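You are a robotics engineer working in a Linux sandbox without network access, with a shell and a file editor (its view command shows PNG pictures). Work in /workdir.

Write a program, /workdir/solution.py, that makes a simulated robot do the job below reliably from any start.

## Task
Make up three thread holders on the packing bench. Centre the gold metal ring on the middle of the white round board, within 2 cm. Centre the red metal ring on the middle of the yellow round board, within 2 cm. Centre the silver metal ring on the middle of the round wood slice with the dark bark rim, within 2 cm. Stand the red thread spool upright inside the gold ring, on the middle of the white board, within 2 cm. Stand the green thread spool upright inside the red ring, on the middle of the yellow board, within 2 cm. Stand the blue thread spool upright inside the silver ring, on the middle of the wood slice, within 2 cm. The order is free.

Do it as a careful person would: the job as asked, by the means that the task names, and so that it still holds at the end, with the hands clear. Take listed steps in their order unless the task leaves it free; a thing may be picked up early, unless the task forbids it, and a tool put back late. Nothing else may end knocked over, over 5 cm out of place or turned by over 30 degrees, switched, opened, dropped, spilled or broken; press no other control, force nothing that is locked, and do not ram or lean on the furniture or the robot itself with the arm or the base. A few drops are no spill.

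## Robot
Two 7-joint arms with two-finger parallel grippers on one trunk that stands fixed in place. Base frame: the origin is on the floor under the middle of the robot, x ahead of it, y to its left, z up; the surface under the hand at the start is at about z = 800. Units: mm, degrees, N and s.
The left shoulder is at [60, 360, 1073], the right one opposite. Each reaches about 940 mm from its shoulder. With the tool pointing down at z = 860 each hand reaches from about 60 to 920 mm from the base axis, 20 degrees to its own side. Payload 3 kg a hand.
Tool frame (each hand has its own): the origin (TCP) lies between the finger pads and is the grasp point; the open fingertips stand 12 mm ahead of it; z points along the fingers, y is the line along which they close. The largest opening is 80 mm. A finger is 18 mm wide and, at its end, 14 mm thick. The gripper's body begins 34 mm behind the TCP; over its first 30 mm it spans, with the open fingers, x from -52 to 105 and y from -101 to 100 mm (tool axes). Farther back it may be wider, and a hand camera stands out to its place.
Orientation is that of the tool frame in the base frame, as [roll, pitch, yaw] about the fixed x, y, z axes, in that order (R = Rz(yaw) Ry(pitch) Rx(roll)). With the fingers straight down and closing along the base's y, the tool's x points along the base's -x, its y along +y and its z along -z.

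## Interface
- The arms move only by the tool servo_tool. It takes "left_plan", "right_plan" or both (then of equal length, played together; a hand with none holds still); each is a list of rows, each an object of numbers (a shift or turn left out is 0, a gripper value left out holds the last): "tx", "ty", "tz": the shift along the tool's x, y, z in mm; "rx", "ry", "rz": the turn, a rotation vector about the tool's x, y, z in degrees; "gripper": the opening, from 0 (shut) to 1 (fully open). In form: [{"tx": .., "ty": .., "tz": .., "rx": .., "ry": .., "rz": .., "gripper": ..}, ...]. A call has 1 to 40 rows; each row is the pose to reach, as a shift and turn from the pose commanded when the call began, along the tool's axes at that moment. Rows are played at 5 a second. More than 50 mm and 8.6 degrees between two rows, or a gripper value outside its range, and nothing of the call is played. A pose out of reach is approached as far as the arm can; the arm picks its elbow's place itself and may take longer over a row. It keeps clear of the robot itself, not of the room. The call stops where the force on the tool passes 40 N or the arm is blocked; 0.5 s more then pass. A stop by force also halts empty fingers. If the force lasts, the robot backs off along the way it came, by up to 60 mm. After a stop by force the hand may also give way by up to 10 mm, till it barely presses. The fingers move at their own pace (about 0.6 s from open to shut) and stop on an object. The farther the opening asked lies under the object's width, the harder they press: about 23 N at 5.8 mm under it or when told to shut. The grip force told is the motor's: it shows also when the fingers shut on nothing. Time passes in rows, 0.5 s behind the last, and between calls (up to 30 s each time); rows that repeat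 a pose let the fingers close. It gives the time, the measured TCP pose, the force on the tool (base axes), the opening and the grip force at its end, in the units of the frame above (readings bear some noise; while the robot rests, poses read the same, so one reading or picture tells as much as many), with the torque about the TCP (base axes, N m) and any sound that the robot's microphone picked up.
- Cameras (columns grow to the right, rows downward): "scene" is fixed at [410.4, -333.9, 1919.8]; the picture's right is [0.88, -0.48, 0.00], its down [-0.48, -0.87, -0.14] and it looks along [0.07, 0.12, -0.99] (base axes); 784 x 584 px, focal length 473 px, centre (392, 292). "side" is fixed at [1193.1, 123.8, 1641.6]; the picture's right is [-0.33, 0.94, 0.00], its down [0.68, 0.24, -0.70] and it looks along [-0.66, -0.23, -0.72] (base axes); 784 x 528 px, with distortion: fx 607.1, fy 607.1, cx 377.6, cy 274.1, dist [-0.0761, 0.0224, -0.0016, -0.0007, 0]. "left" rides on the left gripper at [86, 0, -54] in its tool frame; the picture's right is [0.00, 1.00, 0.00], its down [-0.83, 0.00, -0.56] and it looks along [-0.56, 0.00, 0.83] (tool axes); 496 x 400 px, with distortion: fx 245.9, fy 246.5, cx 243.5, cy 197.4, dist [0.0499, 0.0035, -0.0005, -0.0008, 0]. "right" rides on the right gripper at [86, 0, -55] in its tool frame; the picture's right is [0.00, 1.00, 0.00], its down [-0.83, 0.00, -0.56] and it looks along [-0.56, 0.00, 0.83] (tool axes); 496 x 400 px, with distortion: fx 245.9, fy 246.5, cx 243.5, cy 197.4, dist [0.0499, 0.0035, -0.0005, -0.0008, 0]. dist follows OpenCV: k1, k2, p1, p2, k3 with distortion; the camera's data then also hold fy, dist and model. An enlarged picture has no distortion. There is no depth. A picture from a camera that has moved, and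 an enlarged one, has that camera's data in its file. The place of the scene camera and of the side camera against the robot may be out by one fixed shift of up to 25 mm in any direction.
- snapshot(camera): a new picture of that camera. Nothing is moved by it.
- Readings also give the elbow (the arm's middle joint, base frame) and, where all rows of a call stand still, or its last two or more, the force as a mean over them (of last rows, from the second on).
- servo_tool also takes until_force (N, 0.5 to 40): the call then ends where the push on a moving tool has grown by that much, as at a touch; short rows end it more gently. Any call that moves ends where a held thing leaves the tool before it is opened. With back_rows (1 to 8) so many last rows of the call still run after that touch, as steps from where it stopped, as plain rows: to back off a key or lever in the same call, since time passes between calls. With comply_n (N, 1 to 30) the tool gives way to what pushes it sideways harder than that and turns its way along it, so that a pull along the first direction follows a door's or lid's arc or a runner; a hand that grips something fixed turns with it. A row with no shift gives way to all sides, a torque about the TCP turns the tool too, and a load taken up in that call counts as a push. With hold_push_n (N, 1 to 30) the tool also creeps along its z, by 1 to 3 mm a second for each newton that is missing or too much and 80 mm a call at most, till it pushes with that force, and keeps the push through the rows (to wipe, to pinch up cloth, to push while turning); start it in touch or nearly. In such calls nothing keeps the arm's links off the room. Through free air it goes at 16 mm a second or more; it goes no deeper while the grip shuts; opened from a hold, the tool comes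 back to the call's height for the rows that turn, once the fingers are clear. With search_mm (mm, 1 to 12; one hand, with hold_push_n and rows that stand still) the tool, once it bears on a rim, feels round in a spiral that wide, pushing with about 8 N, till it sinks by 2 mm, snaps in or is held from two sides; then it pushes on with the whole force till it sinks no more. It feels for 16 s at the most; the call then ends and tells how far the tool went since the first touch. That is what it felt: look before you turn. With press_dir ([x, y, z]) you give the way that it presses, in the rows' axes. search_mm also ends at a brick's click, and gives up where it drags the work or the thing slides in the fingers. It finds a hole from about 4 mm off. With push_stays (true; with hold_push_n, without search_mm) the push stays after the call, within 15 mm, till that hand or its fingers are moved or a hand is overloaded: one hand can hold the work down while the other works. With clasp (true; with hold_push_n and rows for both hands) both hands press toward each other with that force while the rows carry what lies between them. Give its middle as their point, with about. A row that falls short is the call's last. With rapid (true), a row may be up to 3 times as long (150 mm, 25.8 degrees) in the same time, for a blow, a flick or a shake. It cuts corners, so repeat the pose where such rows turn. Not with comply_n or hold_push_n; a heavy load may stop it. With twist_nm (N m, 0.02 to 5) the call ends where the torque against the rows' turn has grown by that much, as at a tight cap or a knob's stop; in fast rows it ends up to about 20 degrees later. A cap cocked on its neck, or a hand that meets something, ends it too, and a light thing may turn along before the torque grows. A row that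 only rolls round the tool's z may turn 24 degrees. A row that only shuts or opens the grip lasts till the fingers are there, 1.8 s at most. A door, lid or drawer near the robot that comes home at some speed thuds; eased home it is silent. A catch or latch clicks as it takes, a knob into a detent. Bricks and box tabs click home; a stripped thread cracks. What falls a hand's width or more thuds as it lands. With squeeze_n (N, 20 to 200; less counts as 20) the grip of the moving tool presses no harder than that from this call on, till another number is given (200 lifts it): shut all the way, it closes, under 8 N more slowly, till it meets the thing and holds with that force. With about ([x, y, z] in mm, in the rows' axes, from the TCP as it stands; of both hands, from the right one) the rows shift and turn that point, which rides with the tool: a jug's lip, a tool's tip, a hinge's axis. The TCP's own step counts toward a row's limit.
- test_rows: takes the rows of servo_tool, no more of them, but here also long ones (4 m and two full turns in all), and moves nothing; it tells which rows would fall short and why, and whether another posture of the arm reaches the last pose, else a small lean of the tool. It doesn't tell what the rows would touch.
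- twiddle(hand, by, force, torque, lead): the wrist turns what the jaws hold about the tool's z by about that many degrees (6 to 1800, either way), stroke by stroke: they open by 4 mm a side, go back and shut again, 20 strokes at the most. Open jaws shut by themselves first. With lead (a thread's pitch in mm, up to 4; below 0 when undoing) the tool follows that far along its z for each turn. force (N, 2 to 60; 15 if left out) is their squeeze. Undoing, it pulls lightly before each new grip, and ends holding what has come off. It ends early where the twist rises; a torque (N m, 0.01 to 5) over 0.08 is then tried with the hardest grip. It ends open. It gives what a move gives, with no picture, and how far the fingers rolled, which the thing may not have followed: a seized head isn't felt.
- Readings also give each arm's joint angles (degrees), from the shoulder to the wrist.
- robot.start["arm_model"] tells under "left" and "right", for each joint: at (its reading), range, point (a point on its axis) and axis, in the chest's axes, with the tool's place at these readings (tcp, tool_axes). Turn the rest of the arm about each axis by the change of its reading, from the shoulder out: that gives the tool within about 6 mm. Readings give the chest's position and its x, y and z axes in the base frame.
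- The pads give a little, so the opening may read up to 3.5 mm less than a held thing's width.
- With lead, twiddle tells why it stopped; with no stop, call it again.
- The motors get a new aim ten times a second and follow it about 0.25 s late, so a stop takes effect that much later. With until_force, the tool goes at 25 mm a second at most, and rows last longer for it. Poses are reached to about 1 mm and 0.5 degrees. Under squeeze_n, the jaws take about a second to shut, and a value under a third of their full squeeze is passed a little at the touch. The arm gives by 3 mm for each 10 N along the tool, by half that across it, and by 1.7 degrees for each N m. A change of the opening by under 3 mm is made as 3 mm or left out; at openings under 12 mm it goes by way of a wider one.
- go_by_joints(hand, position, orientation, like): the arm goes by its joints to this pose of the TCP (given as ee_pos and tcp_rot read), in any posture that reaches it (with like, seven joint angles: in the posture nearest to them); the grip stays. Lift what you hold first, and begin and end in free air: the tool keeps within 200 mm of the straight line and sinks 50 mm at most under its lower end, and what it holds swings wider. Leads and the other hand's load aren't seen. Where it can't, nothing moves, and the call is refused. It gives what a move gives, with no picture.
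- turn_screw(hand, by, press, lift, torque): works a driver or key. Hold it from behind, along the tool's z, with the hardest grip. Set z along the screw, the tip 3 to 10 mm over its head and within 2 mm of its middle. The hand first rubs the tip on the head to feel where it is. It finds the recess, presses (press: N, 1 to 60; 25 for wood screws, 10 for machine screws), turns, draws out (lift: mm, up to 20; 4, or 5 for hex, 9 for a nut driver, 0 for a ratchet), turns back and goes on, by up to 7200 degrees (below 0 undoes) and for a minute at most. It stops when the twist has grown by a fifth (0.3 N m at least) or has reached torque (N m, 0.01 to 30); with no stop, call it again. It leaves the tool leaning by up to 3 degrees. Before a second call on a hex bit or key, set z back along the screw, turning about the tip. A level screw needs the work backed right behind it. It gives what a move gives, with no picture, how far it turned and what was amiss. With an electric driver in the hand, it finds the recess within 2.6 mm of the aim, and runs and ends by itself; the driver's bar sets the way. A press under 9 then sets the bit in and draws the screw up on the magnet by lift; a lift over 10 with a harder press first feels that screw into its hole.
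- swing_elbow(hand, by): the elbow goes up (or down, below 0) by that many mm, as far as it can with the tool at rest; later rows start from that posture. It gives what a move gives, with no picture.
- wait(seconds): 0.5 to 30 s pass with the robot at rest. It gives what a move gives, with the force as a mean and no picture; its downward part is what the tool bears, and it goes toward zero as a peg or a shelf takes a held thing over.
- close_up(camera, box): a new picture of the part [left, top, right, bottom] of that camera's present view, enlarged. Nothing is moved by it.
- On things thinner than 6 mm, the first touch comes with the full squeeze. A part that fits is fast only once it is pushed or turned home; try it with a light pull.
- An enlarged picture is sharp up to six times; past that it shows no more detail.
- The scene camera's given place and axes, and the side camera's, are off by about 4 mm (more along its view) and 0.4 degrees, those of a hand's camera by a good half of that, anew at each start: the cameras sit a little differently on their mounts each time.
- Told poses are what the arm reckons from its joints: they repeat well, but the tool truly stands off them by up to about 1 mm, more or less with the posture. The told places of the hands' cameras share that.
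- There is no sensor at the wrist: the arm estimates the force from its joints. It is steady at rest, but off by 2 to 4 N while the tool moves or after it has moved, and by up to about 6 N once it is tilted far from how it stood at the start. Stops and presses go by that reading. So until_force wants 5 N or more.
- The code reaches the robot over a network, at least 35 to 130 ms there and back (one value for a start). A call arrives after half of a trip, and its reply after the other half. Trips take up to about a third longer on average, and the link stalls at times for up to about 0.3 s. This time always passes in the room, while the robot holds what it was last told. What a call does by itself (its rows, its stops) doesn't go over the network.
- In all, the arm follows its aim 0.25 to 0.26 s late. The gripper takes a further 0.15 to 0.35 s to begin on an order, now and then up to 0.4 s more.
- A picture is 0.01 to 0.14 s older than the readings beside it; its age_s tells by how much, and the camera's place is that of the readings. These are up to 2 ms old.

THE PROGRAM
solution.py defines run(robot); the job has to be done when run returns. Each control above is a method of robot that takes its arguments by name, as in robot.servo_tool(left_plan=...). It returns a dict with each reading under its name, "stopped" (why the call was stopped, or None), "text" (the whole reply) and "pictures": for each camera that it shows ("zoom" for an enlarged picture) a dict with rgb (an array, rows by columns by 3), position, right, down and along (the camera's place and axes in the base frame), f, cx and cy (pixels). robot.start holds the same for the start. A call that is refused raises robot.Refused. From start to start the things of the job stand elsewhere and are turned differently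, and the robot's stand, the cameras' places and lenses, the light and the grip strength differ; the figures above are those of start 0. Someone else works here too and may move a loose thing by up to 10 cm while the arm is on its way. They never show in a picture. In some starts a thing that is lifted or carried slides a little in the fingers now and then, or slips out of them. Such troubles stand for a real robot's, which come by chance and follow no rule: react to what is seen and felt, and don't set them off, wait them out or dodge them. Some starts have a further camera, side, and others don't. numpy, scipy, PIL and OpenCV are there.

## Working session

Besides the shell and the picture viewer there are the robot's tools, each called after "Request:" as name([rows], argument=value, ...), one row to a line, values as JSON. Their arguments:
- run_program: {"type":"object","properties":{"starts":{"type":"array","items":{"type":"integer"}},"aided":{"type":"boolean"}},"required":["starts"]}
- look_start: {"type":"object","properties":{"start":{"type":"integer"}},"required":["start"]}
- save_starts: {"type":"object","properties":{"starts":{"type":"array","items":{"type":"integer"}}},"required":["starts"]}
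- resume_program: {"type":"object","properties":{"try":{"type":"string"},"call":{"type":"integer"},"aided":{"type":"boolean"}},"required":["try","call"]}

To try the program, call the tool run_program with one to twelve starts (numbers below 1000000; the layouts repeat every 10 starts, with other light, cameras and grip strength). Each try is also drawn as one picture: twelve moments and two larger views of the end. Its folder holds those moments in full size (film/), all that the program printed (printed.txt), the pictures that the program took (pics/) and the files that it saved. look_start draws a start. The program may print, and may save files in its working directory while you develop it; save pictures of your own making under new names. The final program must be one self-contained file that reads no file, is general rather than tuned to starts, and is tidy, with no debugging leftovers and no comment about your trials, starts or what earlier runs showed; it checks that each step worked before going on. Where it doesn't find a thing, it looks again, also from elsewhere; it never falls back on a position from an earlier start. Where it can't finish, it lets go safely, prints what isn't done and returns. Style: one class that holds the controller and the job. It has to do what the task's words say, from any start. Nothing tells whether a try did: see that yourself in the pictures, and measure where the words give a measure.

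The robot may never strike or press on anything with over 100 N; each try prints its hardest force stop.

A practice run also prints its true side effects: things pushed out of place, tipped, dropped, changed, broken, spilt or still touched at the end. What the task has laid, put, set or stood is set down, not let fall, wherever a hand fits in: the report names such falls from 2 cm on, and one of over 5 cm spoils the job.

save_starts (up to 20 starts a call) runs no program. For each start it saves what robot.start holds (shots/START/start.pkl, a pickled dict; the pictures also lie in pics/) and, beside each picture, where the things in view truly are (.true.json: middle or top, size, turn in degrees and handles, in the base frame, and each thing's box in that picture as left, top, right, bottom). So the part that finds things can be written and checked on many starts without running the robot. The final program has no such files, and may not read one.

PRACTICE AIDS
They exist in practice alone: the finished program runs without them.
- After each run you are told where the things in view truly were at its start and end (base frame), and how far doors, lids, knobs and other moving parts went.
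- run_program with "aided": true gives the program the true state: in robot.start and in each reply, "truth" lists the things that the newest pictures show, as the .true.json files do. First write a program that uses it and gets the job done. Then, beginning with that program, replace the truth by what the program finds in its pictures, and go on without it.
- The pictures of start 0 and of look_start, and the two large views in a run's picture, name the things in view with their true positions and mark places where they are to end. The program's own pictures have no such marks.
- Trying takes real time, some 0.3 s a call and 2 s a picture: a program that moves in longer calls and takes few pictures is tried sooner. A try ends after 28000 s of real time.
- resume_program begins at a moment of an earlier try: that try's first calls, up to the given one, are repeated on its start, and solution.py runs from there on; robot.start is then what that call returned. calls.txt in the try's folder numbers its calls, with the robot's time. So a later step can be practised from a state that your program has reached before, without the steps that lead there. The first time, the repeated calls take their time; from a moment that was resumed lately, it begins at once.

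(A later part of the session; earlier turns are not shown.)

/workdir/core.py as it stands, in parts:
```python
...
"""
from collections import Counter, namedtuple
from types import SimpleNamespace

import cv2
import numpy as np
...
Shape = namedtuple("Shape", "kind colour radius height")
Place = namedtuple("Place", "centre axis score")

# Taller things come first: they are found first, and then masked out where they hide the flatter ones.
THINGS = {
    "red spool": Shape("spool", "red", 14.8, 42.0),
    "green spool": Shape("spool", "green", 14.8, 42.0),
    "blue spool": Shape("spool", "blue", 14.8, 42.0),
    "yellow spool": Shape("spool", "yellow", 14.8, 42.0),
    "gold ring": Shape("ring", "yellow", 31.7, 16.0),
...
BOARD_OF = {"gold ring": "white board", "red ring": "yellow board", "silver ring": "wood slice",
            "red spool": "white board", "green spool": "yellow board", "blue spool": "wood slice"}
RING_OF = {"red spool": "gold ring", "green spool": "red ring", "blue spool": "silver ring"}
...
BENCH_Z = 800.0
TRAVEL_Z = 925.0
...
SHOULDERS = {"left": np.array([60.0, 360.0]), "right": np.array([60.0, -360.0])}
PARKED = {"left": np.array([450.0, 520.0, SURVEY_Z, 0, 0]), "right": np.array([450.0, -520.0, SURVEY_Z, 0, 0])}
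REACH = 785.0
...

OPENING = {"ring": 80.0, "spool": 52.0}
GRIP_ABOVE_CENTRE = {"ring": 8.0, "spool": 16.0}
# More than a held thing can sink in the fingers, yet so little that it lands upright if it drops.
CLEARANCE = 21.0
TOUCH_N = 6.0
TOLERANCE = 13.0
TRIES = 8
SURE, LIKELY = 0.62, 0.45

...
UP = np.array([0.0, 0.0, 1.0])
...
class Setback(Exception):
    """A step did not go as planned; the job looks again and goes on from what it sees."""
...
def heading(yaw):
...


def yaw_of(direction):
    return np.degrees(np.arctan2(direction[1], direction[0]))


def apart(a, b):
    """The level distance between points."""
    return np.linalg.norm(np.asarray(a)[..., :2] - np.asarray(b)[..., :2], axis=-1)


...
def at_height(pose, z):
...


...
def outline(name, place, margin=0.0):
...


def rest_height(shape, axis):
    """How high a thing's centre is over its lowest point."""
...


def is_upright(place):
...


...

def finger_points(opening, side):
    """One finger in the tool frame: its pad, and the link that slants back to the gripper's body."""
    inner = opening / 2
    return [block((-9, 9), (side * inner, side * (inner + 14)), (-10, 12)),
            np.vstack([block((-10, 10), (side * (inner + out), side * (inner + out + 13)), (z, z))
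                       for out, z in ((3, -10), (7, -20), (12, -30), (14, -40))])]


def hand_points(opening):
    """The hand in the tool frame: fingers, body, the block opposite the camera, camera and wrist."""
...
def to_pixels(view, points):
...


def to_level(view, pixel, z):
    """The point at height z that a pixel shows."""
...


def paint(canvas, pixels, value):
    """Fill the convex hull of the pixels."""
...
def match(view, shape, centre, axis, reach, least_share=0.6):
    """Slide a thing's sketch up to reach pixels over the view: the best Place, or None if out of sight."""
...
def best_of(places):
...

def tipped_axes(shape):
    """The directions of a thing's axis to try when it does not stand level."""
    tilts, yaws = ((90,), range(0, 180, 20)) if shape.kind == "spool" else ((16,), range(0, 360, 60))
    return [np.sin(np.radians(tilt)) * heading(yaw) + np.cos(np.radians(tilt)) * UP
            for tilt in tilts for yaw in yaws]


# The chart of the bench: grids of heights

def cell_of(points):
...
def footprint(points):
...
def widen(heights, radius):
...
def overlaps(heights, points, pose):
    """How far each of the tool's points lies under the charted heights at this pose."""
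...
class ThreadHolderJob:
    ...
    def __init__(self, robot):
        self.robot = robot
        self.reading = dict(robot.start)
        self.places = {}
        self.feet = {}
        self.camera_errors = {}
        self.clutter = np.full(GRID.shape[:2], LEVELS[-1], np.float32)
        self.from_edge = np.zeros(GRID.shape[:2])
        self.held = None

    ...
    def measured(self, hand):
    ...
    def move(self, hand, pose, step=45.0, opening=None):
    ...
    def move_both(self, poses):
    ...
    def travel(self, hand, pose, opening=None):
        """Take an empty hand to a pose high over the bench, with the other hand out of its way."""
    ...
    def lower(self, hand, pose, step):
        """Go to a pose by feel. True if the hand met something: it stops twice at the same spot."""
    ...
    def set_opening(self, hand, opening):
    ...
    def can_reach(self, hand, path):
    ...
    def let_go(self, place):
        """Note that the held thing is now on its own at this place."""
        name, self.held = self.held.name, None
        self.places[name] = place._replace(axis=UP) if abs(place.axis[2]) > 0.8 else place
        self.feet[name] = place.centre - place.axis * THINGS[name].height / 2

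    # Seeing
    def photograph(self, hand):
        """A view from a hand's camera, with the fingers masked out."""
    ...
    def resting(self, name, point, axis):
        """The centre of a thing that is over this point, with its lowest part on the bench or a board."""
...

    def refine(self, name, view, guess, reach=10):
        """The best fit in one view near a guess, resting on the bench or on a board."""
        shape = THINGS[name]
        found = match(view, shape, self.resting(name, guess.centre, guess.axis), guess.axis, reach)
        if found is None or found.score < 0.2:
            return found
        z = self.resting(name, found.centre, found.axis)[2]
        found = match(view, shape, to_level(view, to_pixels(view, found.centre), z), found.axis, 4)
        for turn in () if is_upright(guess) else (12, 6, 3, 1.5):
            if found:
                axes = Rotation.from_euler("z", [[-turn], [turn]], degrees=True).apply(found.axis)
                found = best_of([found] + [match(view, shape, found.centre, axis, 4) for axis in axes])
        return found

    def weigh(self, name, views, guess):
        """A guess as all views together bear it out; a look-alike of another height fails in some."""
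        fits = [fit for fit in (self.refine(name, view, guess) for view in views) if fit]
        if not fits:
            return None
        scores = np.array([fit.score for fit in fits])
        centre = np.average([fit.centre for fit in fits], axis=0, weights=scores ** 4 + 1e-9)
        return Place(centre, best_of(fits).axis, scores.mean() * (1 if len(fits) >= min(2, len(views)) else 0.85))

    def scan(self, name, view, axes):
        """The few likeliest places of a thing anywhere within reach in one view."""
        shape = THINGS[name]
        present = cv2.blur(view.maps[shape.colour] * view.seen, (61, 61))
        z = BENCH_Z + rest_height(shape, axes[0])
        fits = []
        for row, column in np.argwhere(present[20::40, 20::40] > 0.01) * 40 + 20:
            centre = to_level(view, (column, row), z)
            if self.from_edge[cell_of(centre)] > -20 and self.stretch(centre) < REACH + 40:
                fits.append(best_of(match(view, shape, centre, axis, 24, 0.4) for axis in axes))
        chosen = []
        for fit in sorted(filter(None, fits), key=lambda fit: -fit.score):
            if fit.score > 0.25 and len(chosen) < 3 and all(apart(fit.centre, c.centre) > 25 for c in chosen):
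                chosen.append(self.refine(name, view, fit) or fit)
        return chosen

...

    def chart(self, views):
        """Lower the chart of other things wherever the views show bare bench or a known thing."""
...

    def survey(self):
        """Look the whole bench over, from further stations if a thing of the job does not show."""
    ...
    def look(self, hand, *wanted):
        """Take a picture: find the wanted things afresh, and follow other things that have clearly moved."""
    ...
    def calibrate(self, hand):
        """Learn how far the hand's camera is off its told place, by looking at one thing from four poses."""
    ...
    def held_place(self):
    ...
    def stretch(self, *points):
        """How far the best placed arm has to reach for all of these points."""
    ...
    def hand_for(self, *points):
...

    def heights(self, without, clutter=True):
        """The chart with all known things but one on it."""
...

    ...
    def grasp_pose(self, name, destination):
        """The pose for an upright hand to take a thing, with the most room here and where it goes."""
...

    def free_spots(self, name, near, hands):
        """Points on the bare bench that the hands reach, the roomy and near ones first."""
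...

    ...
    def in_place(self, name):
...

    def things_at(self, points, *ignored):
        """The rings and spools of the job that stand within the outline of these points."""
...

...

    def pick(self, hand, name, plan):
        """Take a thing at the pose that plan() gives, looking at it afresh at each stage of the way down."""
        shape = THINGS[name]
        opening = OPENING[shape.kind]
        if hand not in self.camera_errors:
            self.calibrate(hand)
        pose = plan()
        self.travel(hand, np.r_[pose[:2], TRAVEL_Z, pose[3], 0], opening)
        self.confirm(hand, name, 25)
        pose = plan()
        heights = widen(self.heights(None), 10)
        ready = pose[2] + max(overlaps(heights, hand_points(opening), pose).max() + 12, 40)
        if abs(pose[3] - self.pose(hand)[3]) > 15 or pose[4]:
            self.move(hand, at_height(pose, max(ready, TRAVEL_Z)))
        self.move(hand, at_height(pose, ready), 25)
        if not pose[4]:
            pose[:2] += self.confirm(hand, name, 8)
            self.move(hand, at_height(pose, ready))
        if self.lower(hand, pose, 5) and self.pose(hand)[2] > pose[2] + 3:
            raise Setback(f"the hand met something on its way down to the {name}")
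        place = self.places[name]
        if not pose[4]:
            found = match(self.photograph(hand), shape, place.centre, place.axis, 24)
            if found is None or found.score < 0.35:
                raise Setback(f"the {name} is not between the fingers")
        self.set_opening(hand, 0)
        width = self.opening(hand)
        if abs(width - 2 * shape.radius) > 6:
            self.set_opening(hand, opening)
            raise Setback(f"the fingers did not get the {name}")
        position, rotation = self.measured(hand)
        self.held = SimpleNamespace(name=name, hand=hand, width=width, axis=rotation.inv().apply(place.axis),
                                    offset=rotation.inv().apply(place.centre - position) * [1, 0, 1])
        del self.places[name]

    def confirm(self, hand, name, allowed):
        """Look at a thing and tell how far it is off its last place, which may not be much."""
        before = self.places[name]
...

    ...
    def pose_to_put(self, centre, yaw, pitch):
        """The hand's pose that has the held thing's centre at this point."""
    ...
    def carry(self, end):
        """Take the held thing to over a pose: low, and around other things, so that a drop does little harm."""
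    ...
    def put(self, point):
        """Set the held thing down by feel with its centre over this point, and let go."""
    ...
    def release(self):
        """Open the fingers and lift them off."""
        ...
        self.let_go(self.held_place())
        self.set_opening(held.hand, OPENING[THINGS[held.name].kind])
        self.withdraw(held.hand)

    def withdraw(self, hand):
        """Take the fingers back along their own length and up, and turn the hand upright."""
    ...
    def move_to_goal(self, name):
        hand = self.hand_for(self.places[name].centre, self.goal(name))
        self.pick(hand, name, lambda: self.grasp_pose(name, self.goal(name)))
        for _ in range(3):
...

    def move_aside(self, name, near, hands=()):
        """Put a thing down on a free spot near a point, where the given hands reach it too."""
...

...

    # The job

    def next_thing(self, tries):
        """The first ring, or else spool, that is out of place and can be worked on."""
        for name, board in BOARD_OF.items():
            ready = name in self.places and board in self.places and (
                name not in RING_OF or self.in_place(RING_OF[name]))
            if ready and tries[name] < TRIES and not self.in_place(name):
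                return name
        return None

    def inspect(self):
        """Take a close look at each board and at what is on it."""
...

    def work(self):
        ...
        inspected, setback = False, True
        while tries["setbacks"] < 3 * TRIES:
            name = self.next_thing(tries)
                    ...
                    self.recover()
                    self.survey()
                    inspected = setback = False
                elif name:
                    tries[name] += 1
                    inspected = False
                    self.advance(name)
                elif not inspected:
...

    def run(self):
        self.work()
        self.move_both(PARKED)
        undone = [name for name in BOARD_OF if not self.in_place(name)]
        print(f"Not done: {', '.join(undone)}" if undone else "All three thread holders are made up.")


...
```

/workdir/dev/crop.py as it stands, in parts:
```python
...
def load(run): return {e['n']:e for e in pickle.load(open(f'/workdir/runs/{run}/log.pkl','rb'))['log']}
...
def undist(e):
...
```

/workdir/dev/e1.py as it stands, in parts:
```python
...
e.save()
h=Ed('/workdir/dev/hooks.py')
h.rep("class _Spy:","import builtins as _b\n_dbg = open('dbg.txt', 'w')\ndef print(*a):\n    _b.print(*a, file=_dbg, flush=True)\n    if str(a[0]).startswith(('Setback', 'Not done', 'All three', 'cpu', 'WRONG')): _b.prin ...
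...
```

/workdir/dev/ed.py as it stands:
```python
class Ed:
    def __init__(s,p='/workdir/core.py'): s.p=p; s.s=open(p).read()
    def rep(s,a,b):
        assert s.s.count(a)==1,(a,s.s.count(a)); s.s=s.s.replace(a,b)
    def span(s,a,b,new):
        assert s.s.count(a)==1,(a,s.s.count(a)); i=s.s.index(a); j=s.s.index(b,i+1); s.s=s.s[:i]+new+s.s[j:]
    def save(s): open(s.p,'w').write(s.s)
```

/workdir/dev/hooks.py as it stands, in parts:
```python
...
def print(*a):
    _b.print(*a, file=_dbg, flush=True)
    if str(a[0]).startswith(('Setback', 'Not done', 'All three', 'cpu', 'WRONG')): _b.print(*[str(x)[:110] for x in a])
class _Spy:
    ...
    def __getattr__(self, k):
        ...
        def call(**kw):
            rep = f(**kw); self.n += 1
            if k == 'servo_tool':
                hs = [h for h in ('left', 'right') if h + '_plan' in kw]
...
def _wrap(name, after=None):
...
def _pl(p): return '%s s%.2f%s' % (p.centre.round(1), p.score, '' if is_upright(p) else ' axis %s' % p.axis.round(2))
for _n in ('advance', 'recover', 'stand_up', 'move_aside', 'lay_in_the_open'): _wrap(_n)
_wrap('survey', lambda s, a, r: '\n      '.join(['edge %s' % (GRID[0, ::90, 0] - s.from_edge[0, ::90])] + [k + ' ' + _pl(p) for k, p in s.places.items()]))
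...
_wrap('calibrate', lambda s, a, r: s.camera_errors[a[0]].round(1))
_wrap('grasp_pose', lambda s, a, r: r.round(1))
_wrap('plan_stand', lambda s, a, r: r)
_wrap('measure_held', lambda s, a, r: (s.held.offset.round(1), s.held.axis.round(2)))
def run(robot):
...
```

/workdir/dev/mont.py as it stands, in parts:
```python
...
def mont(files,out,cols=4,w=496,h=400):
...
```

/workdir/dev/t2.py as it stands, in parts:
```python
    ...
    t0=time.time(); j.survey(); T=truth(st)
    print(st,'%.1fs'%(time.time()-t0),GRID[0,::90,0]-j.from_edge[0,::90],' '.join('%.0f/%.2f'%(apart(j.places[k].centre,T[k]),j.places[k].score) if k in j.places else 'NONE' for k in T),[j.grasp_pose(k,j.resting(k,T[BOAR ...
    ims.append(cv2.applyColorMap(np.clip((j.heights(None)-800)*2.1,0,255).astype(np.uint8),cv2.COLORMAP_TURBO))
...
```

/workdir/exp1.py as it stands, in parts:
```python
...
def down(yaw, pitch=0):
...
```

```bash
cd /workdir; grep -B6 -A50 "red spool slipped" runs/011_start30/dbg.txt | grep -v "l\[.*r\[" | cut -c1-170; cat > dev/c8.py <<'EOF'
from crop import *
L=load('011_start30'); ns=[n for n in L if 140<n<175]; print(ns)
mont([undist(L[n]) for n in ns if L[n]['reading'][L[n]['hand']+'_ee_pos'][2]<1000][:3],'/workdir/view/a.png',3,496,400)
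EOF
python3 dev/c8.py
```

```text
    look #121 red spool [709.7  30.3 821. ] s0.88
  #122 t=168.8 l[1] [709.9  30.3 877.4] w52.2 Fz0.0  
  #123 t=171.2 l[9] [709.7  30.  836.7] w52.2 Fz1.4  
  #125 t=172.5 l[3] [709.7  30.4 836.5] w27.8 Fz1.6  
  #126 t=174.8 l[12] [637.2   3.8 881.4] w0.0 Fz0.1 stopped in row 9 (left hand): the held thing left the tool; the commanded p 
      TRUE thread spool [708.0, 31.0, 821.0] -> [696.0, 5.0, 814.0] tilt 90 FAR
Setback: the red spool slipped out of the fingers
RECOVER
  #127 t=175.8 l[2] [636.9   4.4 924.9] w0.0 Fz0.6  
    survey edge [505. 505. 505. 505. 505.]
      green spool [591.4 372.6 821. ] s0.79
      blue spool [700.2 -41.8 821. ] s0.75
      yellow spool [690. 389. 821.] s0.71
      white board [593.7   4.5 804. ] s0.94
      yellow board [703.1 151.6 804. ] s0.91
      wood slice [ 594.1 -317.2  806. ] s0.81
      gold ring [588.6   4.3 816. ] s0.52
      red ring [700.8 152.3 816. ] s0.78
      silver ring [ 593.5 -318.5  820. ] s0.79
      red spool [693.5   3.8 814.8] s0.71 axis [ 0.99 -0.1   0.  ]
ADVANCE red spool
STAND_UP red spool
  #137 t=192.4 r[10] [ 450.6 -519.4 1077.4] w79.5 Fz-0.2  
  #138 t=195.4 l[12] [690.8   3.2 924.8] w79.5 Fz0.8  
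    look #139 red spool [695.3   3.8 814.8] s0.85 axis [ 0.99 -0.16  0.  ]
    plan_stand None
LAY_IN_THE_OPEN red spool
    grasp_pose [695.3   3.8 816.8  -9.    0. ]
  #140 t=197.4 l[2] [695.9   4.  925.1] w51.4 Fz0.1  
    look #141 red spool [696.1   3.7 814.8] s0.86 axis [ 0.99 -0.13  0.  ]
    grasp_pose [696.1   3.7 816.8  -7.5   0. ]
  #142 t=199.0 l[3] [696.    3.5 866.4] w51.4 Fz1.5  
    look #143 red spool [696.2   4.3 814.8] s0.87 axis [ 0.99 -0.13  0.  ]
  #144 t=200.1 l[1] [695.6   4.  865.4] w51.4 Fz1.8  
  #145 t=201.5 l[10] [696.    4.6 854.4] w51.4 Fz1.9 stopped in row 4 (left hand): the force on the tool changed by as much as w 
  #146 t=202.8 l[26] [696.1   4.6 854.3] w51.4 Fz1.4 stopped in row 4 (left hand): the force on the tool changed by as much as w 
Setback: the hand met something on its way down to the red spool
RECOVER
  #147 t=204.0 l[3] [695.7   4.1 924.4] w51.4 Fz1.2  
    survey edge [505. 505. 505. 505. 505.]
      green spool [592.  372.9 821. ] s0.79
      blue spool [700.6 -41.7 821. ] s0.75
      yellow spool [690. 389. 821.] s0.71
      white board [593.7   4.5 804. ] s0.94
      yellow board [703.1 151.6 804. ] s0.92
      wood slice [ 594.1 -316.6  806. ] s0.80
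      gold ring [588.6   4.3 816. ] s0.52
      red ring [700.4 151.5 816. ] s0.77
      silver ring [ 594.  -318.4  820. ] s0.79
      red spool [693.4   3.6 814.8] s0.71 axis [ 1.   -0.08  0.  ]
ADVANCE red spool
[141, 143, 149, 150, 152, 153, 155, 156, 159, 161, 163, 169, 170, 172, 173]
```

View /workdir/view/a.png

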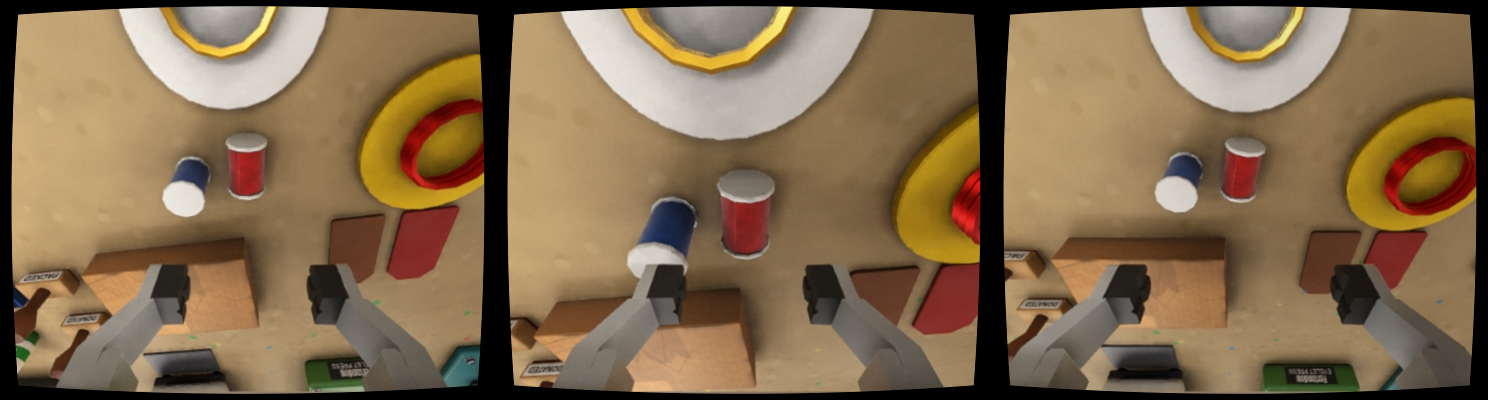

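```bash
cd /workdir; cat > dev/e2.py <<'EOF'
from ed import Ed
e=Ed()
e.rep('''Place = namedtuple("Place", "centre axis score")
''','''Place = namedtuple("Place", "centre axis score")
Grasp = namedtuple("Grasp", "pose width highest")
''')
e.rep('from collections import Counter, namedtuple\n','from collections import Counter, namedtuple\nfrom contextlib import suppress\nfrom itertools import product\n')
e.rep('''OPENING = {"ring": 80.0, "spool": 52.0}
''','')
e.rep("TRIES = 8\n","TRIES, SETBACKS = 14, 30\n")
e.rep('''TOUCH_N = 6.0
''','''# The hand's pitch before and after the quarter turn that stands a lying spool up.
SWINGS = ((-30, 60), (48, -42))
MOST_YAW = 115.0
TOUCH_N = 6.0
''')
e.rep('''def apart(a, b):''','''def direction(yaw, tilt):
    return np.sin(np.radians(tilt)) * heading(yaw) + np.cos(np.radians(tilt)) * UP


def wrapped(angle):
    return (angle + 180) % 360 - 180


def apart(a, b):''')
e.rep('''def yaw_of(direction):
    return np.degrees(np.arctan2(direction[1], direction[0]))''','''def yaw_of(vector):
    return np.degrees(np.arctan2(vector[1], vector[0]))''')
e.rep('''def finger_points(opening, side):''','''def opening_for(width):
    return min(width + 20, 80.0)


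def finger_points(opening, side):''')
e.span('def tipped_axes(shape):','# The chart of the bench','''def tipped_axes(shape):
    """The directions of a thing's axis to try when it does not stand level."""
    if shape.kind == "ring":
        return [direction(yaw, 18) for yaw in range(0, 360, 60)]
    return [direction(yaw, 90) for yaw in range(0, 180, 20)] + [direction(yaw, 55) for yaw in range(0, 360, 45)]


''')
e.rep("        self.feet = {}\n","        self.last_known = {}\n")
e.rep('''        self.places[name] = place._replace(axis=UP) if abs(place.axis[2]) > 0.8 else place
        self.feet[name] = place.centre - place.axis * THINGS[name].height / 2
''','''        self.places[name] = self.last_known[name] = place._replace(axis=UP) if place.axis[2] > 0.85 else place
''')
e.span('    def refine(self, name','    def weigh(','''    def refine(self, name, view, guess, reach=10):
        """The best fit in one view near a guess, resting on the bench or on a board."""
        shape = THINGS[name]

        def settled(fit, axis):
            z = self.resting(name, fit.centre, axis)[2]
            return match(view, shape, to_level(view, to_pixels(view, fit.centre), z), axis, 4)

        found = match(view, shape, self.resting(name, guess.centre, guess.axis), guess.axis, reach)
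        if found is None or found.score < 0.2:
            return found
        found = settled(found, found.axis)
        for step in () if is_upright(guess) else (12, 12, 6, 3):
            if found:
                yaw, tilt = yaw_of(found.axis), np.degrees(np.arccos(found.axis[2]))
                turns = ((step, 0), (-step, 0), (0, step), (0, -step))
                found = best_of([found] + [settled(found, direction(yaw + a, tilt + b)) for a, b in turns])
        return found

''')
e.span('    def scan(self, name','    def chart(self','''    def scan(self, name, view, axes, within):
        """The few likeliest places of a thing in one view, within so far of where it last was."""
        shape, last = THINGS[name], self.last_known.get(name)
        present = cv2.blur(view.maps[shape.colour] * view.seen, (61, 61))
        fits = []
        for row, column in np.argwhere(present[20::40, 20::40] > 0.01) * 40 + 20:
            centres = [to_level(view, (column, row), BENCH_Z + rest_height(shape, axis)) for axis in axes]
            if (self.from_edge[cell_of(centres[0])] > -20 and self.stretch(centres[0]) < REACH + 40
                    and (last is None or apart(centres[0], last.centre) < within)):
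                fits.append(best_of(match(view, shape, *guess, 24, 0.4) for guess in zip(centres, axes)))
        chosen = []
        for fit in sorted(filter(None, fits), key=lambda fit: -fit.score):
            if fit.score > 0.25 and len(chosen) < 3 and all(apart(fit.centre, c.centre) > 25 for c in chosen):
                chosen.append(self.refine(name, view, fit) or fit)
        return chosen

    def find(self, name, views, within=np.inf):
        """Where the views show a thing: at its last place, else level anywhere, else tipped."""
        shape, last = THINGS[name], self.last_known.get(name)

        def merit(place):
            near_last = last is not None and apart(place.centre, last.centre) < 60
            return place.score + 0.12 * near_last + 0.05 * is_upright(place)

        fits = [last and self.weigh(name, views, last)]
        for axes in ([UP],) if shape.kind == "board" else ([UP], tipped_axes(shape)):
            if not any(fit and fit.score > SURE for fit in fits):
                fits += [self.weigh(name, views, guess)
                         for view in views for guess in self.scan(name, view, axes, within)]
        found = max(filter(None, fits), key=merit, default=None)
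        if found and merit(found) > LIKELY + 0.05 and self.stretch(found.centre) < REACH + 40:
            return found
        return None

    def note(self, name, place, views=()):
        """Keep a thing's place, and mask it out of the views.

        A spool's ends look alike. Its axis is made to point to the top end, which is taken to have
        fallen away from where the spool last stood.
        """
        for view in views if THINGS[name].kind != "board" else ():
            paint(view.seen, to_pixels(view, outline(name, place, 1)), 0)
        last = self.last_known.get(name)
        if is_upright(place):
            place = place._replace(axis=UP)
        elif THINGS[name].kind == "spool" and last:
            topward = place.centre - last.centre if is_upright(last) else last.axis
            if topward[:2] @ place.axis[:2] < 0:
                place = place._replace(axis=-place.axis)
        self.places[name] = self.last_known[name] = place

''')
e.span('    def heights(self, without','    def free_spots(','''    def tops(self, names):
        """A chart with only these things on it."""
        heights = np.full_like(self.clutter, BENCH_Z)
        for name in names:
            points = outline(name, self.places[name])
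            heights = np.maximum(heights, footprint(points) * np.float32(points[:, 2].max()))
        return heights

    def heights(self, without=None):
        """The chart with everything on it but one thing."""
        return np.maximum(self.clutter, self.tops(set(self.places) - {without}))

    def ways_to_take(self, name):
        """For an upright hand: the yaw, the width between the pads, and the TCP's range over the centre."""
        shape, place = THINGS[name], self.places[name]
        if is_upright(place):
            above = GRIP_ABOVE_CENTRE[shape.kind]
            return [(yaw, 2 * shape.radius, above, above + 4) for yaw in range(-90, 91, 10)]
        ways = [(turn, 2 * shape.radius, 1, 10) for turn in (0, 180)]
        if shape.kind == "spool" and abs(place.axis[2]) < 0.25:
            ways += [(turn, shape.height, 6, 19) for turn in (90, 270)]
        ways = [(wrapped(yaw_of(place.axis) + turn), *rest) for turn, *rest in ways]
        return [way for way in ways if abs(way[0]) <= MOST_YAW]

    def plan_grasp(self, name, destination=None):
        """The way to take a thing that leaves the hand the most room, here and where it goes."""
        centre = self.places[name].centre
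        known = widen(self.tops(set(self.places) - {name}), 5)
        charts = [(widen(self.heights(name), margin), weight) for margin, weight in ((5, 1.0), (15, 0.1))]
        choices = []
        for yaw, width, low, high in self.ways_to_take(name):
            points = hand_points(opening_for(width))
            pose = np.r_[centre + low * UP, yaw, 0]
            pose[2] += np.clip(overlaps(known, points, pose).max() + 2, 0, high - low)
            poses = [pose] if destination is None else [pose, pose + np.r_[destination - centre, 0, 0]]
            crowding = sum(weight * np.clip(overlaps(chart, points, each) + 1, 0, 25).sum()
                           for chart, weight in charts for each in poses)
            choices.append((crowding + 0.1 * abs(yaw) + width, Grasp(pose, width, centre[2] + high)))
        return min(choices, key=lambda choice: choice[0])[1]

    def blockers(self, name, grasp):
        """The rings and spools that the hand would come down on."""
        points = hand_points(opening_for(grasp.width))
        return [other for other in self.places if other != name and THINGS[other].kind != "board"
                and overlaps(self.tops([other]), points, grasp.pose).max() > 1]

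''')
e.span('    def pick(self, hand, name, plan):','    def confirm(','''    def pick(self, hand, name, plan):
        """Take a thing by the Grasp that plan() gives, looking at it afresh at each stage of the way down."""
        pose, width, _ = plan()
        opening = opening_for(width)
        self.travel(hand, np.r_[pose[:2], TRAVEL_Z, pose[3], 0], opening)
        self.confirm(hand, name, 25)
        pose, width, highest = grasp = plan()
        opening = opening_for(width)
        ready = pose[2] + max(overlaps(widen(self.heights(), 10), hand_points(opening), pose).max() + 12, 40)
        if abs(pose[3] - self.pose(hand)[3]) > 15 or pose[4]:
            self.move(hand, at_height(pose, max(ready, TRAVEL_Z)))
        self.move(hand, at_height(pose, ready), 25, opening)
        if not pose[4]:
            pose[:2] += self.confirm(hand, name, 8)
            self.move(hand, at_height(pose, ready))
        if self.blockers(name, grasp):
            raise Setback(f"something stands too near the {name}")
        if self.lower(hand, pose, 5):
            if self.pose(hand)[2] > highest:
                raise Setback(f"the hand met something on its way down to the {name}")
            self.move(hand, at_height(pose, self.pose(hand)[2] + 1.5))
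        place = self.places[name]
        if is_upright(place):
            found = match(self.photograph(hand), THINGS[name], place.centre, place.axis, 24)
            if found is None or found.score < 0.35:
                raise Setback(f"the {name} is not between the fingers")
        self.set_opening(hand, 0)
        if abs(self.opening(hand) - width) > 6:
            self.set_opening(hand, opening)
            raise Setback(f"the fingers did not get the {name}")
        position, rotation = self.measured(hand)
        self.held = SimpleNamespace(name=name, hand=hand, width=self.opening(hand),
                                    axis=rotation.inv().apply(place.axis),
                                    offset=rotation.inv().apply(place.centre - position) * [1, 0, 1])
        del self.places[name]

''')
e.s=e.s.replace("self.heights(None)","self.heights()")
e.rep("OPENING[THINGS[held.name].kind])","opening_for(held.width))")
e.rep("lambda: self.grasp_pose(name, self.goal(name)))","lambda: self.plan_grasp(name, self.goal(name)))")
e.span('    def move_aside(self','    # The job','''    def shift(self, name, spot, turn=0.0):
        """Move a thing to a spot on the bench, turned by so much about the vertical."""
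        hand = self.hand_for(self.places[name].centre)
        grasp = self.plan_grasp(name)
        self.pick(hand, name, lambda: self.plan_grasp(name))
        self.carry(self.pose_to_put(np.r_[spot, BENCH_Z], grasp.pose[3] + turn, 0))
        self.put(spot)
        self.look(hand, name)

    def move_aside(self, name, near, *hands):
        """Put a thing down on a free spot near a point, where the given hands reach it too."""
        self.shift(name, self.free_spots(name, near, {self.hand_for(self.places[name].centre), *hands})[0])

    def leaning_grasp(self, name, place, pitch):
        """The Grasp that takes a lying spool near its top end, with the wrist leaning over that end."""
        pose = np.r_[place.centre + 10 * place.axis + 3 * UP, yaw_of(place.axis * np.sign(pitch)), pitch]
        return Grasp(pose, 2 * THINGS[name].radius, pose[2] + 5)

    def plan_stand(self, name, place, spots, heights):
        """For a spool lying so: the hand's pitch at the grasp and its pose with the spool standing, or None."""
        hand, points = self.hand_for(place.centre), hand_points(opening_for(2 * THINGS[name].radius))
        for pitch, swung in SWINGS:
            grasp = self.leaning_grasp(name, place, pitch).pose
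            if abs(grasp[3]) > MOST_YAW or overlaps(heights, points, grasp).max() > 0:
                continue
            stands = (np.r_[spot, BENCH_Z + THINGS[name].height / 2 + 10, grasp[3], swung] for spot in spots)
            for stand in [stand for stand in stands if overlaps(heights, points, stand).max() < -2][:60:20]:
                if self.can_reach(hand, [at_height(grasp, TRAVEL_Z), grasp, at_height(stand, stand[2] + 40), stand]):
                    return pitch, stand
        return None

    def stand_up(self, name):
        """Stand a fallen spool on its foot: take it with a leaning hand and swing that a quarter turn."""
        hand = self.hand_for(self.places[name].centre)
        self.travel(hand, np.r_[self.places[name].centre[:2], TRAVEL_Z, 0, 0])
        self.confirm(hand, name, 25)
        place = self.places[name]
        spots = [spot for spot in self.free_spots(name, place.centre, [hand]) if apart(spot, place.centre) < 90]
        plan = abs(place.axis[2]) < 0.2 and self.plan_stand(name, place, spots, widen(self.heights(name), 5))
        if not plan:
            self.lay_in_the_open(name)
            return
        pitch, stand = plan
        self.pick(hand, name, lambda: self.leaning_grasp(name, self.places[name], pitch))
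        self.carry(np.r_[stand[:4], pitch])
        self.carry(stand)
        self.put(stand)
        self.look(hand, name)

    def lay_in_the_open(self, name):
        """Lay a fallen spool where, and pointing so that, a leaning hand has room to stand it up."""
        place, grasp = self.places[name], self.plan_grasp(name)
        for blocker in filter(BOARD_OF.get, self.blockers(name, grasp)):
            self.move_aside(blocker, place.centre)
            return
        heights = widen(self.heights(name), 15)
        spots = self.free_spots(name, place.centre, [self.hand_for(place.centre)])
        for spot, turn in product(spots[::5], (0, 30, -30, 60, -60, 90, -90)):
            axis = heading(yaw_of(place.axis) + turn)
            laid = Place(self.resting(name, spot, axis), axis, 1.0)
            if abs(grasp.pose[3] + turn) <= MOST_YAW and self.plan_stand(name, laid, [spot], heights):
                self.shift(name, spot, turn)
                return
        raise Setback(f"there is no room to stand the {name} up")

    def advance(self, name):
        """Bring a thing one step nearer to its place."""
        place, goal = self.places[name], self.goal(name)
        if self.has_fallen(name):
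            self.stand_up(name)
            return
        in_the_way = self.things_at(outline(name, Place(goal, UP, 1), 5), name, RING_OF.get(name))
        in_the_way += filter(BOARD_OF.get, self.blockers(name, self.plan_grasp(name, goal)))
        if in_the_way:
            self.move_aside(in_the_way[0], self.places[in_the_way[0]].centre)
        elif self.stretch(place.centre, goal) > REACH:
            self.move_aside(name, (place.centre + goal) / 2, self.hand_for(goal))
        else:
            self.move_to_goal(name)

    def recover(self):
        """Set down what is held, on a free spot if the hand gets there, and lift both hands clear."""
        held = self.held
        if held:
            with suppress(Setback, self.robot.Refused):
                spot = self.free_spots(held.name, self.held_place().centre, [held.hand])[0]
                self.carry(self.pose_to_put(np.r_[spot, BENCH_Z], *self.pose(held.hand)[3:]))
        if self.held:
            self.lower(held.hand, at_height(self.pose(held.hand), BENCH_Z), 2.5)
            self.release()
        for hand in SHOULDERS:
            self.withdraw(hand)

''')
e.rep('''    def things_at(self''','''    def has_fallen(self, name):
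        return THINGS[name].kind == "spool" and not is_upright(self.places[name])

    def things_at(self''')
e.span('    def next_thing(self','    def inspect(','''    def next_thing(self, tries):
        """A thing that is out of place and can be worked on: rings first, the troublesome ones last."""
        ready = [name for name, board in BOARD_OF.items()
                 if name in self.places and board in self.places and tries[name] < TRIES
                 and not self.in_place(name) and (name not in RING_OF or self.in_place(RING_OF[name]))]
        return min(ready, key=lambda name: (tries[name] // 4, self.has_fallen(name)), default=None)

''')
e.rep('''        while tries["setbacks"] < 3 * TRIES:''','''        while tries["setbacks"] < SETBACKS:''')
e.rep('''                    self.survey()
                    inspected = setback = False
''','''                    self.survey()
                    for hand in SHOULDERS:
                        if hand not in self.camera_errors:
                            self.calibrate(hand)
                    inspected = setback = False
''')
e.rep('''        self.work()
        self.move_both(PARKED)
''','''        self.work()
        with suppress(Setback, self.robot.Refused):
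            self.recover()
            self.move_both(PARKED)
''')
e.save()
h=Ed('/workdir/dev/hooks.py')
h.rep("_wrap('grasp_pose', lambda s, a, r: r.round(1))","_wrap('plan_grasp', lambda s, a, r: (r.pose.round(0), r.width))")
h.rep("_wrap('plan_stand', lambda s, a, r: r)\n","")
h.rep("'move_aside', 'lay_in_the_open')","'move_aside', 'lay_in_the_open', 'shift')")
h.rep("""            rep = f(**kw); self.n += 1
""","""            fake = k == 'servo_tool' and 'DROP' in globals() and DROP(self.job, kw)
            rep = f(**kw); self.n += 1
            if fake: rep['stopped'] = 'TEST: the held thing left the tool'
""")
h.save()
EOF
python3 dev/e2.py
cat > dev/drop.py <<'EOF'

_rng = np.random.default_rng(int(_time.time() * 1e6) % 2**32)
_dropped = Counter()
def DROP(job, kw):
    held = job.held
    if not held or 'until_force' in kw or _dropped[held.name] >= 1 or held.axis[2] > -0.9: return False
    if held.name not in RING_OF and not RINGS: return False
    rows = kw.get(held.hand + '_plan')
    if not rows or len(rows) < 7: return False
    p, R = job.measured(held.hand)
    path = np.array([p + R.apply([r['tx'], r['ty'], r['tz']]) for r in rows])
    d = apart(path, job.places[BOARD_OF[held.name]].centre)
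    if d[-1] > 20: return False
    want = _rng.uniform(*((12, 80) if held.name in RING_OF else (30, 95)))
    k = int(np.abs(d - want).argmin())
    rows += [dict(rows[-1]) for _ in range(3)]
    del rows[min(k + 3, 40):]
    for r in rows[max(k - 1, 0):]: r['gripper'] = min(1.0, (held.width + 14) / 80)
    _dropped[held.name] += 1
    print('DROP', held.name, 'at %.0f from the middle' % d[k], path[k].round())
    return True
RINGS = False
EOF
python3 dev/t2.py 2>&1 | tail -3| cut -c 1-130;  sed -i 's/j.grasp_pose(k,j.resting(k,T\[BOARD_OF\[k\]\],UP))\[3\]/j.plan_grasp(k,j.resting(k,T[BOARD_OF[k]],UP)).pose[3]/' dev/t2.py; python3 dev/t2.py | cut -c 1-170; cat core.py dev/hooks.py dev/drop.py > solution.py; python3 - <<'EOF'
import pickle
d=pickle.load(open('/workdir/runs/011_start30/log.pkl','rb'))
print([t for t in d['T'] if t['tilt']>45])
EOF
```

```text
    print(st,'%.1fs'%(time.time()-t0),GRID[0,::90,0]-j.from_edge[0,::90],' '.join('%.0f/%.2f'%(apart(j.places[k].centre,T[k]),j.pl
                                                                                                                                  
AttributeError: 'ThreadHolderJob' object has no attribute 'grasp_pose'
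20 4.8s [505. 505. 505. 505. 505.] 3/0.77 3/0.93 4/0.82 3/0.93 0/0.81 2/0.77 3/0.77 3/0.81 3/0.78 3/0.73 [0.0, 0.0, 0.0, 0.0, 0.0, 0.0]
21 4.3s [500. 500. 500. 500. 500.] 3/0.77 4/0.92 5/0.82 5/0.93 1/0.79 4/0.81 4/0.76 5/0.79 4/0.77 5/0.71 [30.0, 0.0, 0.0, 0.0, 0.0, 0.0]
22 3.4s [505. 505. 505. 505. 505.] 2/0.76 2/0.94 2/0.84 1/0.93 3/0.76 3/0.80 4/0.74 2/0.86 2/0.77 3/0.71 [0.0, 0.0, 0.0, -10.0, 0.0, 0.0]
23 4.1s [505. 505. 505. 505. 505.] 5/0.83 4/0.93 2/0.86 4/0.93 8/0.84 4/0.78 5/0.79 7/0.83 5/0.78 4/0.72 [0.0, 0.0, 0.0, 0.0, 0.0, 0.0]
24 9.2s [500. 500. 500. 500. 500.] 3/0.75 1/0.93 2/0.71 1/0.90 4/0.78 4/0.78 1/0.72 2/0.72 4/0.76 1/0.59 [20.0, 0.0, 0.0, 0.0, 20.0, 0.0]
25 5.0s [500. 500. 500. 500. 500.] 5/0.79 6/0.92 6/0.79 5/0.94 5/0.79 4/0.78 5/0.76 6/0.81 5/0.75 5/0.67 [0.0, 0.0, 0.0, 0.0, 0.0, 0.0]
26 3.5s [505. 505. 505. 505. 505.] 3/0.79 3/0.93 1/0.83 1/0.93 4/0.75 3/0.78 4/0.62 2/0.81 3/0.81 2/0.73 [30.0, 0.0, 0.0, 0.0, 0.0, 0.0]
27 3.4s [505. 505. 505. 505. 505.] 1/0.78 2/0.92 1/0.81 1/0.94 3/0.82 3/0.77 2/0.77 1/0.77 2/0.75 2/0.69 [0.0, 0.0, 0.0, 0.0, 0.0, 0.0]
28 3.7s [505. 505. 505. 505. 505.] 1/0.80 2/0.94 2/0.79 1/0.92 3/0.77 3/0.78 0/0.76 1/0.81 2/0.76 2/0.71 [0.0, 0.0, 0.0, 0.0, 0.0, -30.0]
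29 5.7s [500. 500. 500. 500. 500.] 5/0.78 5/0.94 4/0.84 4/0.94 5/0.79 6/0.77 6/0.79 6/0.85 6/0.78 5/0.71 [0.0, 0.0, 0.0, 10.0, 0.0, 0.0]
[{'name': 'thread spool', 'centre': [696.0, 5.0, 814.0], 'size': [30.0, 29.0, 42.0], 'yaw': -98.0, 'tilt': 90, 'foot_top_z': [794.0, 835.0]}]
```

```bash
cd /workdir; cat > dev/e3.py <<'EOF'
from ed import Ed
e=Ed()
e.rep('''            if name not in wanted and not (found and found.score > SURE and apart(found.centre, last.centre) > 10):
                found = last
''','''            if name not in wanted and not (found and found.score > SURE and (
                    apart(found.centre, last.centre) > 10 or apart(found.centre, self.pose(hand)) < 150)):
                found = last
''')
e.rep("and follow other things that have clearly moved.","and other things too if they are near or have moved.")
e.save()
EOF
python3 dev/e3.py; cat core.py dev/hooks.py dev/drop.py > solution.py; sed -i "s/startswith(('Setback', 'Not done', 'All three', 'cpu', 'WRONG'))/startswith(('Not done', 'cpu'))/" solution.py
cat > dev/sum.py <<'EOF'
import sys,glob,pickle,re,numpy as np
for d in sorted(glob.glob('/workdir/runs/%s_start*'%sys.argv[1])):
    print('==',d.split('/')[-1])
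    for l in open(d+'/dbg.txt'):
        l=l.strip()
        if re.match(r'DROP|Setback|WRONG|STAND_UP|LAY_|MOVE_AS|Not done|cpu',l): print('  ',l[:110])
        elif l.startswith('TRUE') and ('FAR' in l or 'MOVED' in l):
            m=re.search(r'(\w+) (\[.*?\]) -> (\[.*?\]) tilt (\d+)',l); a,b=eval(m[2]),eval(m[3])
            if np.linalg.norm(np.subtract(a,b))>8 or int(m[4])>10: print('       ',m[1],list(map(int,b)),'tilt',m[4])
EOF
```

```text
(no output)
```

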